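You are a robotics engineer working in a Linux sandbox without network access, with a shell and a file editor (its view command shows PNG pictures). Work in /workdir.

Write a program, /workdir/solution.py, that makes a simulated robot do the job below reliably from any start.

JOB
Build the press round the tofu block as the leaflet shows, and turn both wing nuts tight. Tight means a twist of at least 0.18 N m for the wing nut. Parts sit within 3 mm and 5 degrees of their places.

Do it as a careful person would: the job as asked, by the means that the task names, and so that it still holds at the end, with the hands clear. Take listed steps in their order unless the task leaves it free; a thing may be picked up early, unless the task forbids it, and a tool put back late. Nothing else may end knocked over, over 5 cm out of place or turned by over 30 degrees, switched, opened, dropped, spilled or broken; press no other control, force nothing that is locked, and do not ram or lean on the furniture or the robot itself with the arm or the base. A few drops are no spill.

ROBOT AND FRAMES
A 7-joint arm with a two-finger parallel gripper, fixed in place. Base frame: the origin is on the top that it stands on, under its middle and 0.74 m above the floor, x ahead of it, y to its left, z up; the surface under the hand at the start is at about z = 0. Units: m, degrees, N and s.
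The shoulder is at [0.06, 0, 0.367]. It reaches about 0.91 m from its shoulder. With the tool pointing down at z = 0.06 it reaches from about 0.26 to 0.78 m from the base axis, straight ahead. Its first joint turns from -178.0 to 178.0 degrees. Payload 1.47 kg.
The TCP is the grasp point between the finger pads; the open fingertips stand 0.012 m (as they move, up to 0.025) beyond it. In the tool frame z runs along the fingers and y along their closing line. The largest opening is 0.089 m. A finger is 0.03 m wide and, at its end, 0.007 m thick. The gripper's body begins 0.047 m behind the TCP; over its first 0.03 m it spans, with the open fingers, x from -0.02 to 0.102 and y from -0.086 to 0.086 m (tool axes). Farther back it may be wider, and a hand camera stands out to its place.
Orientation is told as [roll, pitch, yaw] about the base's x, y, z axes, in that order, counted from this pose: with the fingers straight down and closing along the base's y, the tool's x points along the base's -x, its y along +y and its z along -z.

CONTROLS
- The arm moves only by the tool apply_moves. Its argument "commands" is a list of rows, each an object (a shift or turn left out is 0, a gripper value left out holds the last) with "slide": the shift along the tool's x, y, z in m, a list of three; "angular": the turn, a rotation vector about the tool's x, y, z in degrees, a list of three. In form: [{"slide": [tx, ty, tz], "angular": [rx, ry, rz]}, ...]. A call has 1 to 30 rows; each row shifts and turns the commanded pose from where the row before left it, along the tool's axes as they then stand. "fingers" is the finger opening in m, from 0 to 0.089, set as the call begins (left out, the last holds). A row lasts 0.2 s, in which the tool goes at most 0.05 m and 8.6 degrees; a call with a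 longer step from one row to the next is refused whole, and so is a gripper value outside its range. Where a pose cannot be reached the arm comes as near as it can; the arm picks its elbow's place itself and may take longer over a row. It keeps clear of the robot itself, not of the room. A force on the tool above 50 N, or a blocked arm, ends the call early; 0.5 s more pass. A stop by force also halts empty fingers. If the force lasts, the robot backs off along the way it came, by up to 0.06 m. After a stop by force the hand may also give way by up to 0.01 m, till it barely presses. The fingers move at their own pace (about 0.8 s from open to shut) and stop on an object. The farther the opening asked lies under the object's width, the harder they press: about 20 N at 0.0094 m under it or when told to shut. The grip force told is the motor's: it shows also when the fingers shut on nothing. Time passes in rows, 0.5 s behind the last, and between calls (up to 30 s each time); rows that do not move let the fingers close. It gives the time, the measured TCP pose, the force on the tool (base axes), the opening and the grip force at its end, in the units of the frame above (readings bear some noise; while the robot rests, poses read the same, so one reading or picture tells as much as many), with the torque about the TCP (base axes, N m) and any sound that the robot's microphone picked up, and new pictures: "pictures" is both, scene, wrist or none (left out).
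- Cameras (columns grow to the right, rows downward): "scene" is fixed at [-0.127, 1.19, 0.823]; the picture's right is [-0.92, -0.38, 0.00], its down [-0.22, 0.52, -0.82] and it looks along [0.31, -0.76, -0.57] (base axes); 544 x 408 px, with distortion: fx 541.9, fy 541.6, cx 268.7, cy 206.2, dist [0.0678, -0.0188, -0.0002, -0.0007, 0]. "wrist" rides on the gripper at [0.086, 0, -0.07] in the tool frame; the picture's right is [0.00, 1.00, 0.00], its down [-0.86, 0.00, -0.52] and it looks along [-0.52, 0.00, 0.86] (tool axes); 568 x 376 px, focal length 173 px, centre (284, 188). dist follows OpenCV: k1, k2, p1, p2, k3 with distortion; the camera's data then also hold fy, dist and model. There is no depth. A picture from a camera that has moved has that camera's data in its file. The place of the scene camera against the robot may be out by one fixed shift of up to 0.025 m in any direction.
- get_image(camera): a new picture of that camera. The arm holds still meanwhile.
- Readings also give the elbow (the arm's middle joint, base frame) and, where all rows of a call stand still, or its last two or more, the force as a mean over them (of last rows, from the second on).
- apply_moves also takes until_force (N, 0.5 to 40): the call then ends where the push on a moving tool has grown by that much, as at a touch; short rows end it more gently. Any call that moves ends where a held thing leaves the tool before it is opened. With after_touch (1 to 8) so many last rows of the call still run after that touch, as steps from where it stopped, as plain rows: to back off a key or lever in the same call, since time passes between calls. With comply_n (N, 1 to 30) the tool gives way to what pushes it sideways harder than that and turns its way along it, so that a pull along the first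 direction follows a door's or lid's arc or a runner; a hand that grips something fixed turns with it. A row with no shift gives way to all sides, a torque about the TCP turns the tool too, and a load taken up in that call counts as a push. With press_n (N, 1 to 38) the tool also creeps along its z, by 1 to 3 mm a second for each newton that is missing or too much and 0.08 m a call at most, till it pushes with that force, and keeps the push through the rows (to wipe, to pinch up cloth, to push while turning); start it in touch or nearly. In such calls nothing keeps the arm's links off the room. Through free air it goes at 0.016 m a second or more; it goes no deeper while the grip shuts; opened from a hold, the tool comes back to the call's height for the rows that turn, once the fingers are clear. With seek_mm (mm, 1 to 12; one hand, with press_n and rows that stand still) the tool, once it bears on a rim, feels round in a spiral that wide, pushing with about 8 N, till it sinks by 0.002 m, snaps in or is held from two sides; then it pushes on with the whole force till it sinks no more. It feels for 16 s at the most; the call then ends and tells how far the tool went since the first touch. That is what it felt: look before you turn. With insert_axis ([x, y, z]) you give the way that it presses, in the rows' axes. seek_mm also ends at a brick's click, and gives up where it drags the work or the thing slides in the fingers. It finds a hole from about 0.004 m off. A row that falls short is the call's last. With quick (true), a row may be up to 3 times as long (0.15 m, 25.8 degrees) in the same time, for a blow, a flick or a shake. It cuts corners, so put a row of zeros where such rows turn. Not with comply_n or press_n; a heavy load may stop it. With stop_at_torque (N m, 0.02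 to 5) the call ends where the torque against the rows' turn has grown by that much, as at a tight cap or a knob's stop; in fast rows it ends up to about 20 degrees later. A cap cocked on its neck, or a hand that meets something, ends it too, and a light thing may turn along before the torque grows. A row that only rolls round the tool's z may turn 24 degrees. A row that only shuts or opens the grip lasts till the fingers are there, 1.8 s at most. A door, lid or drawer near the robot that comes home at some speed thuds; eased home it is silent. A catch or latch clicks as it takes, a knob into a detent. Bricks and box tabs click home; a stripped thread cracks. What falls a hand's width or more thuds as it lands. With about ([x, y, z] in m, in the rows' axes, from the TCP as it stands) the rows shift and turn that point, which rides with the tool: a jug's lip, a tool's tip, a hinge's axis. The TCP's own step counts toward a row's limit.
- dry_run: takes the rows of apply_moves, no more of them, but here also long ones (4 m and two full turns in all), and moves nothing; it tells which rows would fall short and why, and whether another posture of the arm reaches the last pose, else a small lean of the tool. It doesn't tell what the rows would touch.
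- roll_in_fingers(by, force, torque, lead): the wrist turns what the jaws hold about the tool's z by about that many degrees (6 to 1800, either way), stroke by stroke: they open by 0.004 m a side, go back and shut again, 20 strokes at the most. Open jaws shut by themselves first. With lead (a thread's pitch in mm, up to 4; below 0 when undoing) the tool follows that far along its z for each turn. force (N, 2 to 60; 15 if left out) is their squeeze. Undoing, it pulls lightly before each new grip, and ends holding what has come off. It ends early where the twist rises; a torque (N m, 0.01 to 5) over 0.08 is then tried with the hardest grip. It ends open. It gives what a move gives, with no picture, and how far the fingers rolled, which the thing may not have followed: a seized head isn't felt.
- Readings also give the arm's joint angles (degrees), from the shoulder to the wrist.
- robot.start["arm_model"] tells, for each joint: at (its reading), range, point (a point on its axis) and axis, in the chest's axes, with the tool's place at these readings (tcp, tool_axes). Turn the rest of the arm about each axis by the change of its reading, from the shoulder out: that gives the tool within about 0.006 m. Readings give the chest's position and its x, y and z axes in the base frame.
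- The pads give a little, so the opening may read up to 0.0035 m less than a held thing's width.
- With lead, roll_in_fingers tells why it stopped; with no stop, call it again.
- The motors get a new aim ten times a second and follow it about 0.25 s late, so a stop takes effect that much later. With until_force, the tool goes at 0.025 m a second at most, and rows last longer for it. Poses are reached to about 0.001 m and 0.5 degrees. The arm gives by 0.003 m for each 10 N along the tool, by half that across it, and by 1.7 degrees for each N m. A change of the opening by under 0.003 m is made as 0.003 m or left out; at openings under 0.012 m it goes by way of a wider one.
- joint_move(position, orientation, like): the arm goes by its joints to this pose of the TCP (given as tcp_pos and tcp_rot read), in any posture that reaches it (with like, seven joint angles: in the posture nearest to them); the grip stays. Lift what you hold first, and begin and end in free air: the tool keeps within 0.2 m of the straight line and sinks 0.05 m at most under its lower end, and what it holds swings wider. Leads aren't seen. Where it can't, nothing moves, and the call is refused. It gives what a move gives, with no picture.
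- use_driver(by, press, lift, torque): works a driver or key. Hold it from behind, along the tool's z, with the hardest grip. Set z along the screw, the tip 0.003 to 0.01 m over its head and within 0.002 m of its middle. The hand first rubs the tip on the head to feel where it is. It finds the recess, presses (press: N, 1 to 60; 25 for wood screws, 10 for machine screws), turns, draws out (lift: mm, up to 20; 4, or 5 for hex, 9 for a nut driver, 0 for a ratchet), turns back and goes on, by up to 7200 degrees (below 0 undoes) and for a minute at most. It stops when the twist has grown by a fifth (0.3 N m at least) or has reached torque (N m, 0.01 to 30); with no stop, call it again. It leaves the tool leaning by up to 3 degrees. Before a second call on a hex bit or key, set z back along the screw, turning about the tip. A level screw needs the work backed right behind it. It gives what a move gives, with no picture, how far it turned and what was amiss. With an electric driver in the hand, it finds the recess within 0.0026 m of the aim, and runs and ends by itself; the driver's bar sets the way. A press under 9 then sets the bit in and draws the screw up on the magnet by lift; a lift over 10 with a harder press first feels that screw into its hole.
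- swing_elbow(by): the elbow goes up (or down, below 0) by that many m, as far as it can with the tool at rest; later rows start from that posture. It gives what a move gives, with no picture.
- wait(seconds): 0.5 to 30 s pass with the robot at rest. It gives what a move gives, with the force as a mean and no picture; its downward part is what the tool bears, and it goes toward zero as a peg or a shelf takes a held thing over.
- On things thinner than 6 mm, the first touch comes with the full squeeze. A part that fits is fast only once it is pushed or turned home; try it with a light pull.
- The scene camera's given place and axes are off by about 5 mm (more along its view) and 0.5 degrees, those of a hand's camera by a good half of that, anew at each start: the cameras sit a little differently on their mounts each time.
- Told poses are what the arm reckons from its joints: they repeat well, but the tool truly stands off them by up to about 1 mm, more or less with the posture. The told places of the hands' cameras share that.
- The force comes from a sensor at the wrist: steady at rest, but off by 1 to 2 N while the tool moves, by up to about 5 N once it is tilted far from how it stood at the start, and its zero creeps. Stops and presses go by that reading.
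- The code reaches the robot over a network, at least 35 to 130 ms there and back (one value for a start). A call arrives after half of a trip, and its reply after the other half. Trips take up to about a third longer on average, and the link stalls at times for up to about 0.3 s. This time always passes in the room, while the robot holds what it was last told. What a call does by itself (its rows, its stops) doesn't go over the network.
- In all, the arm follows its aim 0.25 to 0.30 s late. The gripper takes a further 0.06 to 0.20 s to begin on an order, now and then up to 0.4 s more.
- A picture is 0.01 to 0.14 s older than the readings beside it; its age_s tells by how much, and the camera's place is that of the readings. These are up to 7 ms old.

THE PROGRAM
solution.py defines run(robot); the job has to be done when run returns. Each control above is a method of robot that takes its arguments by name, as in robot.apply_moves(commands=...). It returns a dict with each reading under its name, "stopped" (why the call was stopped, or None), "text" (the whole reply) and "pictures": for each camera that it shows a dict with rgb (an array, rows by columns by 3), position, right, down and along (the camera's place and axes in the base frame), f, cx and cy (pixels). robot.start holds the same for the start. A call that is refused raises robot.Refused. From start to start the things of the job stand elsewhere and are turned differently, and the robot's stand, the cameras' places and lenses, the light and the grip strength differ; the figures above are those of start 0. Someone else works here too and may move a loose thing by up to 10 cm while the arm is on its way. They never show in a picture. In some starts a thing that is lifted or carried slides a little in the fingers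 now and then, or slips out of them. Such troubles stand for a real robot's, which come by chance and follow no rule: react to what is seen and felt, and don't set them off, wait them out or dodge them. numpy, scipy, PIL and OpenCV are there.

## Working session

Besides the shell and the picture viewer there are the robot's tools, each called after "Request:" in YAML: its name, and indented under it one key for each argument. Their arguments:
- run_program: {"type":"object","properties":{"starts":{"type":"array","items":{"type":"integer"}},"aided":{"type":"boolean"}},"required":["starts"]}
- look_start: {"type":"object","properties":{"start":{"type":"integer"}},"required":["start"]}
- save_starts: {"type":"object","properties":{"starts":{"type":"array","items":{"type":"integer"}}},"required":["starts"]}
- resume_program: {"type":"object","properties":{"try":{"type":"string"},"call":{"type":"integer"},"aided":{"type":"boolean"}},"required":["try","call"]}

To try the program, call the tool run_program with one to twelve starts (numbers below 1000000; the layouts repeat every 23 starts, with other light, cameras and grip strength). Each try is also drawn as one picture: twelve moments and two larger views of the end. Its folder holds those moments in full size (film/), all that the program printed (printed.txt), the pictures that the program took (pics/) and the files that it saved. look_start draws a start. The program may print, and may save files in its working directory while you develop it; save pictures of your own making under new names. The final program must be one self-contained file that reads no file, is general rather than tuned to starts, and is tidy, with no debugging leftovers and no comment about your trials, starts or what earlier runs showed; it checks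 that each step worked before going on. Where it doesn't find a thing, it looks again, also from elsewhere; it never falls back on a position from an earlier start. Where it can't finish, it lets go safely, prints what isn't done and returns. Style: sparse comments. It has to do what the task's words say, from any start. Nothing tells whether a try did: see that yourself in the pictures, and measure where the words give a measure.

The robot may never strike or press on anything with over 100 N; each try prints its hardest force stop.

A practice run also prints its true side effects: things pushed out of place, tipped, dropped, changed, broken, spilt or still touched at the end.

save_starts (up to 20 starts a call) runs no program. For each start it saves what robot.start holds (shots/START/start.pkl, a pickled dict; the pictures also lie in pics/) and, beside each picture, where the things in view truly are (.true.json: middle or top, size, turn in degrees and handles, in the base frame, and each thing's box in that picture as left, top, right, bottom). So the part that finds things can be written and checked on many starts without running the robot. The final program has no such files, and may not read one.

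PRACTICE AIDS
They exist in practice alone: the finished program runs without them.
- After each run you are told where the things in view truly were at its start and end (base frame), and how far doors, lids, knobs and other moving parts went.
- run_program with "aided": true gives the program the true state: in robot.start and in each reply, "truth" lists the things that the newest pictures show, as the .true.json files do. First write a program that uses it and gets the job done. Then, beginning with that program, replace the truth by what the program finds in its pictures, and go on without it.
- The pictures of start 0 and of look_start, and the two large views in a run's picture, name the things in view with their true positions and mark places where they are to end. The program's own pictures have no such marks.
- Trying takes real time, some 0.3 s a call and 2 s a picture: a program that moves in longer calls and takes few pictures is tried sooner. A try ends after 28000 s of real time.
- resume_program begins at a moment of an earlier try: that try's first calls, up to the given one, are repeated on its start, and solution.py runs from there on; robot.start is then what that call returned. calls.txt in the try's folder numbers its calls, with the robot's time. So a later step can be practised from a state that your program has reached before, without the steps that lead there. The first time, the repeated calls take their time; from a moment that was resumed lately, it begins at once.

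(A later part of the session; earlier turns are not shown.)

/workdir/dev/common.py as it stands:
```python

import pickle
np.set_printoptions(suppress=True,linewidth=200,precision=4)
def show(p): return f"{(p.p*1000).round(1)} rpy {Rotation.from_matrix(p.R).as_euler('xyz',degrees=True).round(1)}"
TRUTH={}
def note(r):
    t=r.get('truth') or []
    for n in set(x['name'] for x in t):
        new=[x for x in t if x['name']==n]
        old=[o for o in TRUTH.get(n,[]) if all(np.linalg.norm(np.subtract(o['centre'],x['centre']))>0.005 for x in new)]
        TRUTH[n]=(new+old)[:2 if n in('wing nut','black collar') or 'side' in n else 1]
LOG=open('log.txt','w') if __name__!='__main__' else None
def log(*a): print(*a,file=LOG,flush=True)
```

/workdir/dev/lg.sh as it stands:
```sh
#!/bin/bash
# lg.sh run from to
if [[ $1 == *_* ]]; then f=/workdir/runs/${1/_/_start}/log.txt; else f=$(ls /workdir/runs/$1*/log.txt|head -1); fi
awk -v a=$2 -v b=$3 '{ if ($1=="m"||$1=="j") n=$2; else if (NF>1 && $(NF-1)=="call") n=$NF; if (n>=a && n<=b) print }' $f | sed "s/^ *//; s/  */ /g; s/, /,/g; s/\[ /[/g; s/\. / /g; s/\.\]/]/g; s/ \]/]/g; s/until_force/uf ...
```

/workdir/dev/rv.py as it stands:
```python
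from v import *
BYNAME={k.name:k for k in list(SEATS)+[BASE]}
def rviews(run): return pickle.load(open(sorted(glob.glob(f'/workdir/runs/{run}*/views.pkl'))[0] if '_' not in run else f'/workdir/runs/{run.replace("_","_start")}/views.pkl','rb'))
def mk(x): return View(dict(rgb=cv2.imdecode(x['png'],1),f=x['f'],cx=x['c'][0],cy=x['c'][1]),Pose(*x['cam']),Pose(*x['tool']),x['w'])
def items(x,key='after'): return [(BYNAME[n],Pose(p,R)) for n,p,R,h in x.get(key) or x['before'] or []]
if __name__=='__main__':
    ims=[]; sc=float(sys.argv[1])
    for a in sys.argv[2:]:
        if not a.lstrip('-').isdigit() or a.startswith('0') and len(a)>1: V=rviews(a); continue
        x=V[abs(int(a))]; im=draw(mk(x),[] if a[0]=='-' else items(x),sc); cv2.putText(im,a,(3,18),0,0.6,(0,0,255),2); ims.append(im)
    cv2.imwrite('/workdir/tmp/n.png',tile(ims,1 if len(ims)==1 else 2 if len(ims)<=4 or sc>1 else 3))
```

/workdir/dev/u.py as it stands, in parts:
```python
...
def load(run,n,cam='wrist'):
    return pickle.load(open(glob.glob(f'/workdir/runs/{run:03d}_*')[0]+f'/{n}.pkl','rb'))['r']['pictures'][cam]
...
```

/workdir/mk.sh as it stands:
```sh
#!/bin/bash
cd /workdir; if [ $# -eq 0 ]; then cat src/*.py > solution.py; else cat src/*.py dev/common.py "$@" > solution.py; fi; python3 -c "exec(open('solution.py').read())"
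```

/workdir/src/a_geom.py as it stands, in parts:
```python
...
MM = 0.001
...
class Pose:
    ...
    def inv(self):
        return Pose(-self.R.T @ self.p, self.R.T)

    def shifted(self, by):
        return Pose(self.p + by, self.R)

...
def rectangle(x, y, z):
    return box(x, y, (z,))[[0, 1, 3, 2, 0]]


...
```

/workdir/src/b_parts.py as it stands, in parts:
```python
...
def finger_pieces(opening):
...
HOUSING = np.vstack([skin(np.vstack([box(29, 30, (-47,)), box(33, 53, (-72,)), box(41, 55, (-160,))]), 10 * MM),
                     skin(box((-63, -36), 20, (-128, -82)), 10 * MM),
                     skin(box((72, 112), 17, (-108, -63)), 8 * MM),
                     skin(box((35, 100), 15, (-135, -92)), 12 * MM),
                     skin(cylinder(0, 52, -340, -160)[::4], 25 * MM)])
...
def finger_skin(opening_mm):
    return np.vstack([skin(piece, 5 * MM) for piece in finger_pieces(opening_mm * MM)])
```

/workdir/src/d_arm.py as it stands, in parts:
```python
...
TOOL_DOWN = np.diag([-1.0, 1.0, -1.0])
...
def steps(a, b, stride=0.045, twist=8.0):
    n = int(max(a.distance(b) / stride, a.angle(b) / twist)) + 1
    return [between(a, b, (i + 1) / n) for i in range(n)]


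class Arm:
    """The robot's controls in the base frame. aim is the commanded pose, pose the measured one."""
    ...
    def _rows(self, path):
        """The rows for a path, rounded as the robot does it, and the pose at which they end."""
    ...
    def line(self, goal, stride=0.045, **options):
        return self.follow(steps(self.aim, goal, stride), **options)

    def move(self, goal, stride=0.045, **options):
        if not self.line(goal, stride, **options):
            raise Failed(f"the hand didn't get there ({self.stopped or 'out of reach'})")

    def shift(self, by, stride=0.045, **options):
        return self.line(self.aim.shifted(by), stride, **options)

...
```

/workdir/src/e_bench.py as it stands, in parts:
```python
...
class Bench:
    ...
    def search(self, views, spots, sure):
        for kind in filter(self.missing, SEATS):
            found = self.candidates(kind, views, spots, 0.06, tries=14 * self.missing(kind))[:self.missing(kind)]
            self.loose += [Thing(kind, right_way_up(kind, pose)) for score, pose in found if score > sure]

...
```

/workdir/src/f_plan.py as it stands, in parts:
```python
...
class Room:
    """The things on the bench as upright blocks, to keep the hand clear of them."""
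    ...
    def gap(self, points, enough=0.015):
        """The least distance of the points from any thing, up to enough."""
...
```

Request:
run_program:
  starts: [1]
  aided: true

```text
start 1: the program ran to its end; ended at 46 s after 252 calls; force stops 0; side effects: none; picture: runs/026_start1/film.png
truly, at the start (base frame, m): tofu press base middle [0.339, 0.232, 0.07], turned -92.0 degrees; tofu block middle [0.204, 0.001, 0.028], turned -94.0 degrees; long mould side middle [0.189, 0.511, 0.041], turned -89.0 degrees; short mould side middle [0.339, 0.514, 0.037], turned -89.0 degrees; black collar middle [0.316, 0.069, 0.016], turned 144.0 degrees; long mould side middle [0.264, 0.513, 0.041], turned -89.0 degrees; short mould side middle [0.414, 0.515, 0.037], turned -89.0 degrees; black collar middle [0.438, -0.158, 0.016], turned -163.0 degrees; press lid middle [0.193, -0.144, 0.03], turned -94.0 degrees; press bar middle [0.392, -0.088, 0.018], turned -94.0 degrees; wing nut middle [0.271, -0.008, 0.019], turned -97.0 degrees; wing nut middle [0.33, -0.042, 0.019], turned -44.0 degrees; tofu press leaflet middle [0.599, 0.266, 0.133], turned -90.0 degrees; teal board middle [0.293, -0.081, 0.005], turned -94.0 degrees
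truly, at the end (base frame, m): tofu press base middle [0.339, 0.232, 0.07], turned -92.0 degrees; tofu block middle [0.204, 0.001, 0.028], turned -94.0 degrees; long mould side middle [0.189, 0.511, 0.041], turned -89.0 degrees; short mould side middle [0.339, 0.514, 0.037], turned -89.0 degrees; black collar middle [0.316, 0.069, 0.016], turned 144.0 degrees; long mould side middle [0.264, 0.513, 0.041], turned -89.0 degrees; short mould side middle [0.414, 0.515, 0.037], turned -89.0 degrees; black collar middle [0.438, -0.158, 0.016], turned -163.0 degrees; press lid middle [0.193, -0.144, 0.03], turned -94.0 degrees; press bar middle [0.392, -0.088, 0.018], turned -94.0 degrees; wing nut middle [0.271, -0.008, 0.019], turned -97.0 degrees; wing nut middle [0.33, -0.042, 0.019], turned -44.0 degrees; teal board middle [0.293, -0.081, 0.005], turned -94.0 degrees; tofu press leaflet middle [0.599, 0.266, 0.133], turned -90.0 degrees
['stopped', 'text', 'would fall short', 'truth', 'pictures'] would fall short: row 6, 7, 8, 12, 13, 14, 15, 16, 17, 18, 19, 20, 21, 22, 23, 24, 25, 26, 27, 28, 29, 30 (row 6: joint 1 at its end (1 is at the shoulder); short by 0.006 m and 1.0 degrees; no clear posture reaches the last pose from here)
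['stopped', 'text', 'would fall short', 'truth', 'pictures'] would fall short: row 6, 7, 8, 17, 18, 19, 20, 21, 22, 23, 24, 25, 26, 27, 28, 29, 30 (row 6: joint 1 at its end (1 is at the shoulder); short by 0.006 m and 1.0 degrees; no clear posture reaches the last pose from here)
```

```bash
cd /workdir; python3 - <<'E'
import pickle,re,collections
D=pickle.load(open('runs/026_start1/dry.pkl','rb'))
C=collections.Counter()
for i,(side,w,yaw,lean,pitch,z,p,R,t) in enumerate(D):
    m=re.search(r'short: row ([\d, ]+) \(row \d+: ([^;]*)',t)
    rows=[int(x) for x in m[1].split(',')] if m else []
    why=m[2] if m else ''
    C[why]+=1
    if i%40<5: print(side,w,lean,[275-5*(r-2) for r in rows[:5]],why[:60])
print(C)
E
```

```text
90 0.089 0 [255, 250, 245, 225, 220] joint 1 at its end (1 is at the shoulder)
90 0.089 8 [215, 210, 205, 200, 195] the arm would meet the robot's body
90 0.089 16 [205, 200, 195, 190, 185] the arm would meet the robot's body
90 0.089 24 [190, 185, 180, 175, 170] the arm would meet the robot's body
90 0.089 32 [185, 180, 175, 170, 165] the arm would meet the robot's body
90 0.03 0 [255, 250, 245, 200, 195] joint 1 at its end (1 is at the shoulder)
90 0.03 8 [190, 185, 180, 175, 170] the arm would meet the robot's body
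90 0.03 16 [185, 180, 175, 170, 165] the arm would meet the robot's body
90 0.03 24 [180, 175, 170, 165, 160] the arm would meet the robot's body
90 0.03 32 [170, 165, 160, 155, 150] the arm would meet the robot's body
0 0.089 0 [210, 205, 200, 195, 190] the arm would meet the robot's body
0 0.089 8 [180, 175, 170, 165, 160] the arm would meet the robot's body
0 0.089 16 [170, 165, 160, 155, 150] the arm would meet the robot's body
0 0.089 24 [155, 150, 145, 140, 135] the arm would meet the robot's body
0 0.089 32 [140, 135] the arm would meet the robot's body
0 0.03 0 [210, 205, 200, 195, 190] the arm would meet the robot's body
0 0.03 8 [180, 175, 170, 165, 160] the arm would meet the robot's body
0 0.03 16 [170, 165, 160, 155, 150] the arm would meet the robot's body
0 0.03 24 [155, 150, 145, 140, 135] the arm would meet the robot's body
0 0.03 32 [140, 135] the arm would meet the robot's body
-90 0.089 0 [225, 220, 215, 210, 205] the arm would meet the robot's body
-90 0.089 8 [215, 210, 205, 200, 195] the arm would meet the robot's body
-90 0.089 16 [205, 200, 195, 190, 185] the arm would meet the robot's body
-90 0.089 24 [190, 185, 180, 175, 170] the arm would meet the robot's body
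-90 0.089 32 [185, 180, 175, 170, 165] the arm would meet the robot's body
-90 0.03 0 [210, 205, 200, 195, 190] the arm would meet the robot's body
-90 0.03 8 [190, 185, 180, 175, 170] the arm would meet the robot's body
-90 0.03 16 [185, 180, 175, 170, 165] the arm would meet the robot's body
-90 0.03 24 [180, 175, 170, 165, 160] the arm would meet the robot's body
-90 0.03 32 [170, 165, 160, 155, 150] the arm would meet the robot's body
Counter({"the arm would meet the robot's body": 236, 'joint 1 at its end (1 is at the shoulder)': 2, 'joint 1, 7 at its end (1 is at the shoulder)': 1, 'joint 6, 7 at its end (1 is at the shoulder)': 1})
```

```bash
cd /workdir/dev; cat > t22.py <<'E'
from v import *
import re
D=pickle.load(open('../runs/026_start1/dry.pkl','rb'))
room=Room(Bench(Pose(-X)))
def dist(P):
    d=np.maximum(np.abs(P-[0,0.0425,0.0875])-[0.137,0.1725,0.0125],0); return np.linalg.norm(d,axis=1)
R_=[]
for i,(side,w,yaw,lean,pitch,z,p,R,t) in enumerate(D):
    m=re.search(r'short: row ([\d, ]+) \(row \d+: ([^;]*); short by ([\d.]+)',t)
    if 'body' not in m[2]: continue
    r=int(m[1].split(',')[0]); T=Pose(p-X*0.005*(r-2.5),R)
    pts=np.vstack([finger_skin(round(w/MM)),HOUSING]); d=dist(T(pts)); k=d.argmin()
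    R_.append((side,w,d[k]*1000,room.gap(T(pts),0.05)*1000,*pts[k]*1000,float(m[3])*1000,lean,z*1000))
R_=np.array(R_)
print(np.percentile(R_[:,7],[0,25,50,75,100]))
for name,sel in [('cam',R_[:,4]>60),('back',R_[:,4]<-42),('tip',R_[:,6]>-15),('knuckle89',(np.abs(R_[:,4])<16)&(R_[:,6]<-15)&(R_[:,1]>.05)),('knuckle30',(np.abs(R_[:,4])<16)&(R_[:,6]<-15)&(R_[:,1]<.05)),('hous',(np.abs(R_[:,4])>16)&(np.abs(R_[:,4])<42))]:
    if sel.any(): print(name,sel.sum(),np.percentile(R_[sel,2],[0,10,50,90,100]).round(1),np.percentile(R_[sel,3],[0,10,50,90,100]).round(1))
for p,r,w in (([206.8,2.5,58.4],[12.4,14.6,88.5],64),([210.4,-0.5,73.4],[-12.4,14.7,-98.3],64),([218.3,-56,49.3],[-6.2,15.1,-91.4],64),([213.9,65.6,49.7],[-5.9,15,-93],64)):
    T=Pose(np.array(p)*MM,Rotation.from_euler('xyz',r,degrees=True).as_matrix()@TOOL_DOWN); pts=np.vstack([finger_skin(w),HOUSING]); d=dist(T(pts)); print(d.min()*1000,pts[d.argmin()]*1000)
print(D[3][-1])
E
python3 t22.py
```

```text
[3.  4.  5.5 7.  8. ]
cam 1 [0. 0. 0. 0. 0.] [0. 0. 0. 0. 0.]
back 3 [20.4 22.3 29.8 29.8 29.8] [20.4 22.3 29.8 29.8 29.8]
tip 129 [ 0.   0.1  6.8 21.9 35.3] [ 0.   0.   5.  19.9 27.8]
knuckle89 37 [ 0.   0.   3.6 18.4 26.9] [ 0.   0.   3.1 17.3 22. ]
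knuckle30 47 [ 0.   0.   6.  19.4 25.6] [ 0.   0.   3.  18.8 25.4]
hous 19 [ 6.2 10.9 16.3 23.2 25.6] [ 0.   0.   6.5 19.4 22.3]
16.391779821788692 [-10.    64.   -37.04]
24.407322147712126 [-10.     -59.1429 -32.4686]
11.24389442358755 [ -9.     -78.2425 -54.0953]
7.9020542893955446 [ -9.     -78.2425 -54.0953]
would fall short: row 19, 20, 21, 22, 23, 24, 25, 26, 27, 28, 29, 30 (row 19: the arm would meet the robot's body; short by 0.006 m and 0.0 degrees; no clear posture reaches the last pose from here)
```

```bash
cd /workdir/dev; cat > t23.py <<'E'
from v import *
import re
D=pickle.load(open('../runs/026_start1/dry.pkl','rb'))
im=np.full((800,1300,3),255,np.uint8)
def px(x,z,o=0): return np.stack([(x-0.08)*4000+o,760-z*4000],-1).astype(int)
for i,(side,w,yaw,lean,pitch,z,p,R,t) in enumerate(D):
    m=re.search(r'short: row ([\d, ]+) \(row \d+: ([^;]*); short by ([\d.]+) m and ([\d.]+)',t)
    if 'body' not in m[2]: continue
    r=int(m[1].split(',')[0]); T=Pose(p-X*(0.005*(r-2)-float(m[3])),R)
    if side==-90 or side==90: print(side,w,'yaw %4.0f lean %3.0f pitch %4.0f z %4.0f x %4.0f'%(yaw,lean,pitch,z*1000,T.p[0]*1000),m[3],m[4]) if w>.05 and side<0 else 0
    P=T(np.vstack([finger_skin(round(w/MM)),HOUSING]))
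    for q in px(P[:,0],P[:,2]):
        if 0<=q[0]<600 and 0<=q[1]<800: im[q[1],q[0]]=0
    P=P[(P[:,2]>0.075)&(P[:,2]<0.1)]
    for q in px(P[:,0],P[:,1]+0.09,650):
        if 0<=q[0]<1300 and 0<=q[1]<800: im[q[1],q[0]]=0
cv2.rectangle(im,tuple(px(np.array(0.08),np.array(0.1))),tuple(px(np.array(0.137),np.array(0.075))),(0,0,255),1)
cv2.imwrite('../tmp/n.png',cv2.resize(cv2.erode(im,np.ones((2,2))),None,fx=.6,fy=.6,interpolation=cv2.INTER_AREA))
E
python3 t23.py | sort -k10 -n | awk '{print $4,$6,$8,$10,$12,$14}' | paste - - - -
```

```text
36 1 -17 33 209 0.0	19 20 4 42 196 0.0	10 22 -13 43 198 0.0	0 0 0 45 228 0.0
0 8 0 45 220 0.0	0 16 0 45 209 0.0	0 24 0 45 196 0.0	0 32 0 45 191 0.0
-30 2 1 45 209 0.0	30 15 12 47 195 0.0	31 13 -14 50 198 0.0	-30 9 -5 52 198 0.0
17 8 16 54 208 0.0	-4 21 6 55 200 0.0	-23 9 -11 55 203 0.0	20 4 8 62 214 0.0
-30 11 5 64 198 0.0	-39 5 -3 64 192 0.0	-34 0 -8 66 209 0.0	20 11 19 69 199 0.0
-16 10 18 71 211 0.0	-31 6 12 71 207 0.0	25 1 -5 73 219 0.0	38 2 11 73 195 0.0
-13 6 9 73 220 0.0	-15 9 -0 73 213 0.0	-33 8 17 73 202 0.0	32 11 10 74 192 0.0
13 17 -17 82 202 0.0	34 10 -5 85 192 0.0	-40 18 7 89 189 0.0	13 11 -15 90 207 0.0
15 15 -15 90 201 0.0	-38 5 -10 96 191 0.0	17 6 -14 97 211 0.0	2 12 -11 98 204 0.0
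13 6 3 102 211 0.0	-28 2 9 107 204 0.0	26 4 14 110 199 0.0	33 19 -9 114 193 0.0
```

View /workdir/tmp/n.png

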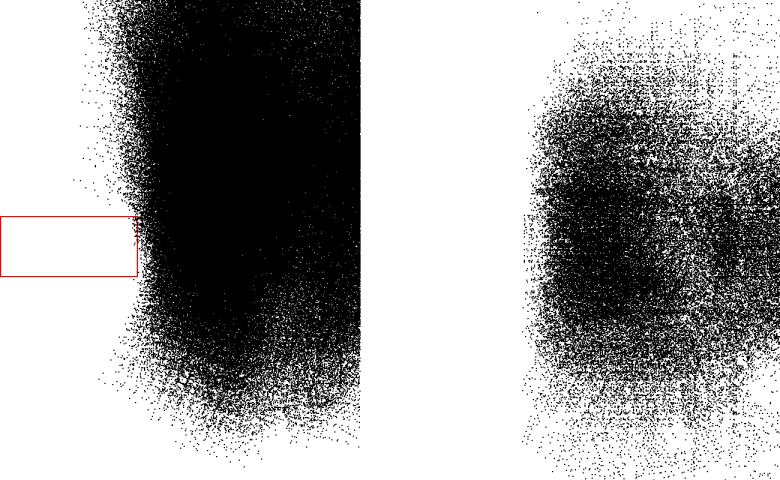

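```bash
cd /workdir/dev; cat > t24.py <<'E'
from v import *
import re
D=pickle.load(open('../runs/026_start1/dry.pkl','rb'))
im=np.full((640,1200,3),255,np.uint8)
ys=np.linspace(-.13,.13,261)
plate=np.array([(0.137,y,z) for y in ys for z in np.linspace(.075,.1,26)]+[(x,y,z) for y in ys for z in (.075,.1) for x in np.linspace(.1,.137,30)])
for i,(side,w,yaw,lean,pitch,z,p,R,t) in enumerate(D):
    m=re.search(r'short: row ([\d, ]+) \(row \d+: ([^;]*); short by ([\d.]+) m and ([\d.]+)',t)
    if 'body' not in m[2]: continue
    r=int(m[1].split(',')[0]); T=Pose(p-X*(0.005*(r-2)-float(m[3])),R)
    P=T.inv()(plate)*1000; P=P[np.abs(P[:,0])<10]
    o=0 if w>.05 else 600
    q=np.stack([np.abs(P[:,1])*4+o,(P[:,2]+100)*4],1).astype(int); q=q[(q[:,0]<o+600)&(q[:,1]>=0)&(q[:,1]<640)]; im[q[:,1],q[:,0]]=0
for w,o in ((.089,0),(.03,600)):
    for pc in finger_pieces(w)[1::2]:
        cv2.polylines(im,[cv2.convexHull(np.stack([pc[:,1]*4000+o,pc[:,2]*4000+400],1).astype(np.int32))],True,(0,0,255),1)
cv2.imwrite('../tmp/n.png',cv2.resize(im,None,fx=.6,fy=.6,interpolation=cv2.INTER_AREA))
E
python3 t24.py; sed -i 's/^    R_.append/    if d[k]>0.014: print(side,w,"yaw %.0f lean %.0f pitch %.0f z %.0f x %.0f"%(yaw,lean,pitch,z*1000,T.p[0]*1000),round(d[k]*1000),r,m[1][:14],end=" | ")\n    R_.append/' t22.py; python3 t22.py | head -1 | cut -c1-2500
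```

```text
90 0.089 yaw 9 lean 10 pitch 20 z 118 x 202 16 17 17, 18, 19, 20 | 90 0.089 yaw 6 lean 8 pitch 4 z 60 x 218 18 14 14, 15, 16, 17 | 90 0.089 yaw -8 lean 5 pitch -16 z 82 x 218 22 14 14, 15, 16, 17 | 90 0.089 yaw -16 lean 17 pitch -12 z 115 x 198 16 18 18, 19, 20, 21 | 90 0.089 yaw -11 lean 3 pitch 5 z 113 x 208 17 16 16, 17, 18, 19 | 90 0.089 yaw -7 lean 18 pitch 8 z 114 x 198 19 18 18, 19, 20, 21 | 90 0.089 yaw -31 lean 18 pitch 17 z 117 x 192 25 19 19, 20, 21, 22 | 90 0.089 yaw -39 lean 22 pitch 19 z 116 x 188 28 20 20, 21, 22, 23 | 90 0.089 yaw -28 lean 24 pitch 16 z 104 x 192 17 19 19, 20, 21, 22 | 90 0.089 yaw -19 lean 13 pitch -2 z 114 x 198 16 18 18, 19, 20, 21 | 90 0.089 yaw 18 lean 0 pitch 10 z 76 x 218 17 14 14, 15, 16, 17 | 90 0.03 yaw -7 lean 21 pitch -20 z 63 x 188 14 20 20, 21, 22, 23 | 90 0.03 yaw -10 lean 11 pitch -0 z 118 x 183 17 21 21, 22, 23, 24 | 90 0.03 yaw 22 lean 8 pitch -9 z 108 x 188 20 20 20, 21, 22, 23 | 90 0.03 yaw -15 lean 5 pitch 15 z 103 x 198 30 18 18, 19, 20, 21 | 90 0.03 yaw 29 lean 6 pitch -14 z 90 x 192 25 19 19, 20, 21, 22 | 90 0.03 yaw 17 lean 4 pitch -4 z 112 x 198 30 18 18, 19, 20, 21 | 90 0.03 yaw 5 lean 14 pitch -12 z 77 x 192 24 19 19, 20, 21, 22 | 90 0.03 yaw 2 lean 2 pitch 19 z 81 x 202 19 17 17, 18, 19, 20 | 90 0.03 yaw -0 lean 19 pitch -13 z 65 x 188 16 20 20, 21, 22, 23 | 90 0.03 yaw 14 lean 8 pitch 8 z 71 x 198 18 18 18, 19, 20, 21 | 90 0.03 yaw 1 lean 20 pitch -16 z 82 x 188 20 20 20, 21, 22, 23 | 90 0.03 yaw 30 lean 2 pitch 8 z 101 x 188 20 20 20, 21, 22, 23 | 90 0.03 yaw -7 lean 0 pitch 10 z 107 x 202 35 17 17, 18, 19, 20 | 0 0.089 yaw 0 lean 0 pitch 0 z 45 x 213 30 15 15, 16, 17, 18 | 0 0.089 yaw 0 lean 8 pitch 0 z 45 x 183 23 21 21, 22, 23, 24 | 0 0.089 yaw 0 lean 16 pitch 0 z 45 x 173 21 23 23, 24, 25, 26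 | 0 0.089 yaw 6 lean 2 pitch -4 z 37 x 202 20 17 17, 18, 19, 20 | 0 0.089 yaw 20 lean 11 pitch 4 z 41 x 183 16 21 21, 22, 23, 24 | 0 0.089 yaw 5 lean 12 pitch 16 z 38 x 178 21 22 22, 23, 24, 25 | 0 0.089 yaw 1 lean 1 pitch -13 z 110 x 183 29 21 21, 22, 23, 24 | 0 0.089 yaw 9 lean 2 pitch -10 z 82 x 188 27 20 20, 21, 22, 23 | 0 0.089 yaw 20 lean 2 pitch -3 z 66 x 198 26 18 18, 19, 20, 21 | 0 0.03 yaw 0 lean 0 pitch 0 z 45 x 213 30 15 15, 16, 17, 18 | 0 0.03 yaw 0 lean 8 pitch 0 z 45 x 183 23 21 21, 22, 23, 24 | 0 0.03 yaw 0 lean 16 pitch 0 z 45 x 173 21 23 23, 24, 25, 26 | 0 0.03 yaw 2 lean 6 pitch 11 z 45 x 188 26 20 20, 21, 22, 23 | 0 0.03 yaw -3 lean 7 pitch -11 z 93 x 173 17 23 23, 24, 25, 26 | 0 0
```

View /workdir/tmp/n.png

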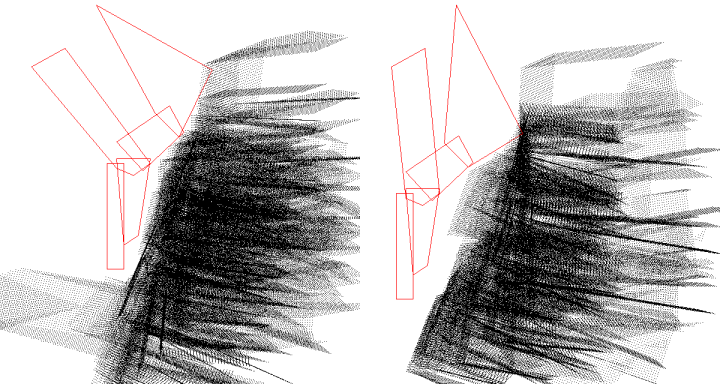

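```bash
cd /workdir; cat > dev/e9.py <<'E'
def run(robot):
    a=Arm(robot); print(a.joints)
    g=Pose([0.2049,0.0027,0.049],a.aim.R)
    print(robot.dry_run(commands=a._rows(steps(a.aim,g,0.002))[0])['text'])
    a.line(g,0.002,until_force=4); print(a.joints,[l for l in a.reply['text'].split('\n') if 'short' in l],list(a.reply))
    print(robot.dry_run(commands=a._rows(steps(a.aim,a.aim.shifted(0.1*Z),0.02))[0])['text'])
    a.shift(0.1*Z,0.02);  print(a.joints,[l for l in a.reply['text'].split('\n') if 'short' in l])
E
./mk.sh dev/e9.py
```

```text
(no output)
```

Request:
resume_program:
  try: "025_start1"
  call: 43
  aided: true

```text
start 1: the program ran to its end; ended at 96 s after 4 calls; force stops 0; side effects: none; picture: runs/027_start1/film.png
truly, at the start (base frame, m): tofu press base middle [0.339, 0.232, 0.07], turned -92.0 degrees; tofu block middle [0.204, 0.001, 0.028], turned -94.0 degrees; long mould side middle [0.189, 0.511, 0.041], turned -89.0 degrees; short mould side middle [0.339, 0.514, 0.037], turned -89.0 degrees; black collar middle [0.316, 0.069, 0.016], turned 144.0 degrees; long mould side middle [0.264, 0.513, 0.041], turned -89.0 degrees; short mould side middle [0.414, 0.515, 0.037], turned -89.0 degrees; black collar middle [0.438, -0.158, 0.016], turned -163.0 degrees; press lid middle [0.193, -0.144, 0.03], turned -94.0 degrees; press bar middle [0.392, -0.088, 0.018], turned -94.0 degrees; wing nut middle [0.271, -0.008, 0.019], turned -97.0 degrees; wing nut middle [0.33, -0.042, 0.019], turned -44.0 degrees; tofu press leaflet middle [0.599, 0.266, 0.133], turned -90.0 degrees; teal board middle [0.293, -0.081, 0.005], turned -94.0 degrees
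truly, at the end (base frame, m): tofu press base middle [0.339, 0.232, 0.07], turned -92.0 degrees; tofu block middle [0.204, 0.001, 0.028], turned -94.0 degrees; long mould side middle [0.189, 0.511, 0.041], turned -89.0 degrees; short mould side middle [0.339, 0.514, 0.037], turned -89.0 degrees; black collar middle [0.316, 0.069, 0.016], turned 144.0 degrees; long mould side middle [0.264, 0.513, 0.041], turned -89.0 degrees; short mould side middle [0.414, 0.515, 0.037], turned -89.0 degrees; press lid middle [0.193, -0.144, 0.03], turned -94.0 degrees; press bar middle [0.392, -0.088, 0.018], turned -94.0 degrees; wing nut middle [0.271, -0.008, 0.019], turned -97.0 degrees; wing nut middle [0.33, -0.042, 0.019], turned -44.0 degrees; teal board middle [0.293, -0.081, 0.005], turned -94.0 degrees
[ 21.7  22.2   0.6 150.  161.3 -26.5 -46.4]
every row is in reach
[ 22.1  27.    2.3 150.  157.3 -22.4 -40. ] [] ['stopped', 'text', 'clock', 'tcp_pos', 'tcp_rot', 'ft_force', 'ft_torque', 'gripper_width', 'gripper_force', 'joint angles', 'elbow', "joints allow a turn about the tool's z of", 'chest position', 'chest axes', 'truth', 'pictures']
every row is in reach
[ 12.9   5.    8.5 152.6 166.  -40.6 -53.4] []
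```

```bash
cd /workdir; cat > dev/e9.py <<'E'
def run(robot):
    a=Arm(robot); print(robot.start['text'][:900])
    for d in (Z,X,-X,-Z,Y,-Y): print(robot.dry_run(commands=a._rows(steps(a.aim,a.aim.shifted(0.04*d),0.005))[0])['text'][:200])
E
./mk.sh dev/e9.py
```

```text
(no output)
```

Request:
resume_program:
  try: "025_start1"
  call: 44
  aided: true

```text
start 1: the program ran to its end; ended at 94 s after 6 calls; force stops 0; side effects: none; picture: runs/028_start1/film.png
truly, at the start (base frame, m): tofu press base middle [0.339, 0.232, 0.07], turned -92.0 degrees; tofu block middle [0.204, 0.001, 0.028], turned -94.0 degrees; long mould side middle [0.189, 0.511, 0.041], turned -89.0 degrees; short mould side middle [0.339, 0.514, 0.037], turned -89.0 degrees; black collar middle [0.316, 0.069, 0.016], turned 144.0 degrees; long mould side middle [0.264, 0.513, 0.041], turned -89.0 degrees; short mould side middle [0.414, 0.515, 0.037], turned -89.0 degrees; black collar middle [0.438, -0.158, 0.016], turned -163.0 degrees; press lid middle [0.193, -0.144, 0.03], turned -94.0 degrees; press bar middle [0.392, -0.088, 0.018], turned -94.0 degrees; wing nut middle [0.271, -0.008, 0.019], turned -97.0 degrees; wing nut middle [0.33, -0.042, 0.019], turned -44.0 degrees; tofu press leaflet middle [0.599, 0.266, 0.133], turned -90.0 degrees; teal board middle [0.293, -0.081, 0.005], turned -94.0 degrees
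truly, at the end (base frame, m): tofu press base middle [0.339, 0.232, 0.07], turned -92.0 degrees; tofu block middle [0.204, 0.001, 0.028], turned -94.0 degrees; long mould side middle [0.189, 0.511, 0.041], turned -89.0 degrees; short mould side middle [0.339, 0.514, 0.037], turned -89.0 degrees; black collar middle [0.316, 0.069, 0.016], turned 144.0 degrees; long mould side middle [0.264, 0.513, 0.041], turned -89.0 degrees; short mould side middle [0.414, 0.515, 0.037], turned -89.0 degrees; black collar middle [0.438, -0.158, 0.016], turned -163.0 degrees; press lid middle [0.193, -0.144, 0.03], turned -94.0 degrees; press bar middle [0.392, -0.088, 0.018], turned -94.0 degrees; wing nut middle [0.271, -0.008, 0.019], turned -97.0 degrees; wing nut middle [0.33, -0.042, 0.019], turned -44.0 degrees; teal board middle [0.293, -0.081, 0.005], turned -94.0 degrees
clock: 93.7
tcp_pos: [0.2067, 0.0024, 0.0585]
tcp_rot: [12.4, 14.6, 88.5]
ft_force: [-0.1, 0.2, -0.6]
ft_torque: [-0.06, 0.02, 0.0]
gripper_width: 0.0639
gripper_force: 0.0
joint angles: [22.1, 27.0, 2.3, 150.0, 157.3, -22.4, -40.2]
elbow: [0.2261, 0.0689, 0.6041]
joints allow a turn about the tool's z of: [50.0, 0.0]
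chest position: [-0.0, -0.0001, 0.3669]
chest axes: [[1.0, 0.0, 0.0], [0.0, 1.0, 0.0], [0.0, 0.0, 1.0]]
would fall short: row 1, 2, 3, 4, 5, 6, 7, 8, 9 (row 1: the arm would meet the robot's body; short by 0.004 m and 0.0 degrees; another posture of the arm reaches the last pose)
every row is in reach
would fall short: row 1, 2, 3, 4, 5, 6, 7, 8, 9 (row 1: the arm would meet the robot's body; short by 0.004 m and 0.0 degrees; no clear posture reaches the last pose from here)
every row is in reach
every row is in reach
would fall short: row 1, 2, 3, 4, 5, 6, 7, 8, 9 (row 1: the arm would meet the robot's body; short by 0.004 m and 0.0 degrees; another posture of the arm reaches the last pose)
```

```bash
cd /workdir; cat > dev/e9.py <<'E'
def run(robot):
    a=Arm(robot); room=Room(Bench(Pose(-X)))
    a.shift(0.03*Z,0.01)
    top=a.aim
    for yaw,lean,pitch in ((88.5,12.4,14.6),(88.5,16,0),(88.5,21,0),(88.5,21,10),(90,16,0)):
        R=Rotation.from_euler('xyz',[lean,pitch,yaw],degrees=True).as_matrix()@TOOL_DOWN
        a.move(Pose([0.23,0.002,0.13],R)); out=[]
        for x in np.arange(0.198,0.225,0.003):
            P=Pose([x,0.002,0.13],R); s=''
            for dy in (0,0.01):
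              path=[P.shifted(dy*Y-Z*0.003*i) for i in range(30)]
              t=robot.dry_run(commands=a._rows(path)[0])['text']
              s+='.' if 'every' in t else str(130-3*(int(t.split('row ')[1].split(',')[0].split()[0])-1))+('b' if 'body' in t else 'j')
            gap=min(room.gap(p(np.vstack([finger_skin(64),HOUSING])),0.05) for p in path)
            out.append(f'{x*1000:.0f}({gap*1000:.0f}):{s}')
        print(yaw,lean,pitch,*out)
E
./mk.sh dev/e9.py
```

```text
(no output)
```

Request:
resume_program:
  try: "025_start1"
  call: 43

```text
start 1: the program ran to its end; ended at 105 s after 96 calls; force stops 0; side effects: none; picture: runs/029_start1/film.png
truly, at the start (base frame, m): tofu press base middle [0.339, 0.232, 0.07], turned -92.0 degrees; tofu block middle [0.204, 0.001, 0.028], turned -94.0 degrees; long mould side middle [0.189, 0.511, 0.041], turned -89.0 degrees; short mould side middle [0.339, 0.514, 0.037], turned -89.0 degrees; black collar middle [0.316, 0.069, 0.016], turned 144.0 degrees; long mould side middle [0.264, 0.513, 0.041], turned -89.0 degrees; short mould side middle [0.414, 0.515, 0.037], turned -89.0 degrees; black collar middle [0.438, -0.158, 0.016], turned -163.0 degrees; press lid middle [0.193, -0.144, 0.03], turned -94.0 degrees; press bar middle [0.392, -0.088, 0.018], turned -94.0 degrees; wing nut middle [0.271, -0.008, 0.019], turned -97.0 degrees; wing nut middle [0.33, -0.042, 0.019], turned -44.0 degrees; tofu press leaflet middle [0.599, 0.266, 0.133], turned -90.0 degrees; teal board middle [0.293, -0.081, 0.005], turned -94.0 degrees
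truly, at the end (base frame, m): tofu press base middle [0.339, 0.232, 0.07], turned -92.0 degrees; tofu block middle [0.204, 0.001, 0.028], turned -94.0 degrees; long mould side middle [0.189, 0.511, 0.041], turned -89.0 degrees; short mould side middle [0.339, 0.514, 0.037], turned -89.0 degrees; black collar middle [0.316, 0.069, 0.016], turned 144.0 degrees; long mould side middle [0.264, 0.513, 0.041], turned -89.0 degrees; short mould side middle [0.414, 0.515, 0.037], turned -89.0 degrees; press lid middle [0.193, -0.144, 0.03], turned -94.0 degrees; press bar middle [0.392, -0.088, 0.018], turned -94.0 degrees; wing nut middle [0.271, -0.008, 0.019], turned -97.0 degrees; wing nut middle [0.33, -0.042, 0.019], turned -44.0 degrees; teal board middle [0.293, -0.081, 0.005], turned -94.0 degrees; tofu press leaflet middle [0.599, 0.266, 0.133], turned -90.0 degrees
88.5 12.4 14.6 198(1):94b85b 201(4):82b73b 204(7):76b. 207(10):61b. 210(12):.. 213(14):.. 216(17):.. 219(20):.. 222(22):..
88.5 16 0 198(7):85b85b 201(10):79b73b 204(13):67b61b 207(16):.. 210(18):.. 213(21):.. 216(24):.. 219(27):.. 222(29):..
88.5 21 0 198(13):58b. 201(15):.. 204(18):.. 207(21):.. 210(24):.. 213(27):.. 216(30):.. 219(33):.. 222(36):..
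88.5 21 10 198(13):.. 201(16):.. 204(19):.. 207(22):.. 210(24):.. 213(27):.. 216(30):.. 219(33):.. 222(36):..
90 16 0 198(8):85b85b 201(10):79b76b 204(13):67b64b 207(16):.. 210(18):.. 213(21):.. 216(24):.. 219(27):.. 222(30):..
```

```bash
cd /workdir/dev; cat > t24.py <<'E'
from v import *
import re
from scipy.optimize import least_squares
D=pickle.load(open('../runs/026_start1/dry.pkl','rb'))
S=[]
for i,(side,w,yaw,lean,pitch,z,p,R,t) in enumerate(D):
    m=re.search(r'short: row ([\d, ]+) \(row \d+: ([^;]*); short by ([\d.]+) m and ([\d.]+)',t)
    if 'body' not in m[2]: continue
    r=int(m[1].split(',')[0]); S.append((Pose(p-X*(0.005*(r-2)-float(m[3])),R),w,side))
for p,r,w in (([206.8,2.5,58.4],[12.4,14.6,88.5],64),([210.4,-0.5,73.4],[-12.4,14.7,-98.3],64)):
    S.append((Pose(np.array(p)*MM,Rotation.from_euler('xyz',r,degrees=True).as_matrix()@TOOL_DOWN),w*MM,1))
def dist(P):
    d=np.maximum(np.abs(P-[0,0.0425,0.0875])-[0.137,0.1725,0.0125],0); return np.linalg.norm(d,axis=1)
rows=[]
for T,w,side in S:
    F=T(finger_skin(round(w/MM))); H=T(HOUSING); rf=np.linalg.norm(F[:,:2]-[.06,0],axis=1); rh=np.linalg.norm(H[:,:2]-[.06,0],axis=1)
    rf=rf+(F[:,2]<0.06)
    rows.append((side,w*1000,dist(np.vstack([F,H])).min()*1000,rf.min()*1000,F[rf.argmin(),2]*1000,rh.min()*1000,H[rh.argmin(),2]*1000))
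rows=np.array(rows).round()
print(rows[-2:])
big=rows[rows[:,2]>9]
for side in (0,90,-90):
  for w in (89,30):
    b=big[(big[:,0]==side)&(big[:,1]==w)]; print(side,w,len(b),'rf',np.sort(b[:,3]).astype(int),'rh',np.sort(b[:,5]).astype(int))
E
python3 t24.py
```

```text
[[  1.  64.  16.  82. 132. 110. 143.]
 [  1.  64.  24.  82. 142. 113. 151.]]
0 89 14 rf [ 82  98 101 102 105 112 114 114 114 115 117 123 132 140] rh [62 64 70 74 75 76 76 76 77 77 77 80 84 91]
0 30 26 rf [ 88  91  92  92  93  94  95  97  97  97  98  98  98  99  99 101 101 102 102 105 105 108 114 115 119 140] rh [61 61 62 62 63 63 64 66 70 71 71 72 73 74 74 74 75 76 76 76 76 76 77 77 77 91]
90 89 19 rf [66 68 73 76 77 78 78 79 79 79 80 82 82 82 82 83 84 84 85] rh [ 80  89  96  98  99  99  99 100 103 105 106 107 108 111 112 113 116 118 118]
90 30 20 rf [68 72 72 74 74 76 78 78 78 79 80 80 80 81 81 81 81 82 82 82] rh [ 72  73  78  84  84  86  86  93  94  94  95  95  95  97 103 104 104 105 105 108]
-90 89 17 rf [68 72 72 72 74 77 78 78 79 79 79 79 80 82 83 84 84] rh [ 86  92  94  97  98  98 100 103 107 107 108 110 111 113 115 118 118]
-90 30 20 rf [68 73 74 74 76 76 77 77 78 78 80 80 80 81 81 81 81 82 83 93] rh [ 70  71  74  78  79  81  82  83  85  88  89  92  95  96  98 101 102 102 104 108]
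```

```bash
cd /workdir; dev/lg.sh 025_7 398 419 170 | grep -v '^> \(travel\|look_at\|find\)'; cd dev; python3 rv.py 1.5 025_7 $(grep -A16 'mount_part wing nut call 39' ../runs/025_start7/log.txt | grep -o 'v[0-9]*$' | tr -d v | head -2)
```

```text
m 398 4 [-0.1 0 -35] {} [337.2 -313.8 207.1] [0.1,0.0,172.6] w 53.6 g 0.0 F [0.1,-0.6,0.5] T [0.07,0.02,0.03] 
= confirm 0.7436 [-98.6 -0.8 143.3] rpy [-0.4 -0.1 -96.1] TRUE d [0.6 0.1 0.2] yaw 173.0 tilt 0 v79
> mount_part wing nut call 399
> approach wing nut [318.6 -679.3 19.6] rpy [88.2 -2.2 17.8]  call 399
j 400 [295 -616 208] [-67 45 -3 72 2 63 2] [0 0 -1 -0 1 1 -0] w 53.6 g 0.1 
m 401 6 [48.8 -2.7 94.4] {fingers: 0.04} [312.5 -661.8 112.5] [-0.1,0.0,107.7] w 39.6 g 0.1 F [-0.1,-0.4,0.0] T [0.05,-0.02,0.03] 
= recognise 0.6517 wing nut [316.5 -679.8 18.6] rpy [95.7 -20.3 16] TRUE d [-0.5 1.2 -0.4] yaw 17.0 tilt 90 v80
m 403 10 [-0.2 2.6 48.1] {uf: 6} [310.8 -662.5 64.7] [-0.1,0.1,107.7] w 39.6 g 0.0 F [0.1,-0.4,0.2] T [0.05,0.01,0.03] 
= recognise 0.638 wing nut [316.9 -680.2 18.9] rpy [91.4 -19.4 15.7] TRUE d [-0.1 0.8 -0.1] yaw 17.0 tilt 90 v81
> take wing nut [316.9 -680.2 18.9] rpy [91.4 -19.4 15.7]  call 404
m 405 2 [1.3 6.3 6] {fingers: 0.0387} [304.4 -665.7 58] [-0.1,0.0,121.3] w 39.6 g 0.0 F [0.3,-0.7,-0.2] T [0.09,0.05,0.02] 
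m 406 12 [0 0 22.7] {uf: 4} [305.2 -666 35.9] [-0.1,0.0,121.2] w 39.6 g 0.0 F [0.2,-0.2,0.5] T [0.01,0.03,0.02] 
m 407 10 [0 0 7] {uf: 3} [305.1 -665.8 34] [-0.1,0.0,121.2] w 39.6 g 0.0 F [-0.1,-0.2,1.0] T [0.07,0.01,0.02] stopped in row 7 F
m 408 1 [0 0 -0.2] {} [305.1 -665.9 34] [-0.1,0.0,121.2] w 39.6 g 0.0 F [-0.1,-0.1,0.5] T [0.06,0.02,0.01] 
m 409 1 [0 0 0] {fingers: 0.0147} [305.6 -666.6 34.9] [-0.1,0.1,121.2] w 16.8 g 15.3 F [0.5,-0.5,2.8] T [0.05,0.02,0.03] 
m 410 5 [0 0 -16] {} [304.9 -666.5 49.9] [-0.1,0.1,121.2] w 16.8 g 15.2 F [0.0,-0.4,0.1] T [0.05,0.0,0.03] 
! inspect_grip Lost("the wing nut isnt in the fingers")
! take Lost("the wing nut isnt in the fingers")
> recover wing nut [316.9 -680.2 18.9] rpy [91.4 -19.4 15.7]  [0.3186 -0.6793 0.0196] call 411
> let_go call 411
m 412 1 [0 0 0] {fingers: 0.0387} [304.9 -666.6 49.8] [-0.1,0.1,121.2] w 38.8 g 0.0 F [0.0,-0.5,0.0] T [0.06,0.01,0.03] 
m 413 4 [0 0 -35] {} [304.9 -666.2 85.1] [-0.1,0.1,121.2] w 38.8 g 0.0 F [-0.1,-0.4,0.3] T [0.05,-0.02,0.02] 
m 414 8 [-49 -9.5 -123.8] {} [287.7 -619.8 207.8] [-0.1,0.0,121.2] w 38.8 g 0.1 F [0.0,-0.5,0.1] T [0.06,-0.01,0.02] 
m 415 1 [0 0 0] {fingers: 0.089} [287.7 -619.9 208.2] [-0.1,0.1,121.2] w 88.8 g 0.0 F [0.1,-0.4,0.1] T [0.04,0.01,0.02] 
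> look_round [0.3186 -0.6793 0.0196] call 415
j 416 [338 -591 250] [-64 41 -1 72 1 68 84] [2 -0 -3 0 2 -0 -1] w 88.8 g 0.0 
j 418 [246 -626 250] [-74 41 1 72 -1 68 -84] [-0 -0 0 0 -0 -0 0] w 88.8 g 0.1 
wing nut [324.6 -720.6 9] rpy [94.1 19.1 -172.2]
> approach wing nut [324.6 -720.6 9] rpy [94.1 19.1 -172.2]  call 419
! approach Lost("the wing nut cant be gripped where it lies")
> recover wing nut [324.6 -720.6 9] rpy [94.1 19.1 -172.2]  [0.3246 -0.7206 0.009] call 419
```

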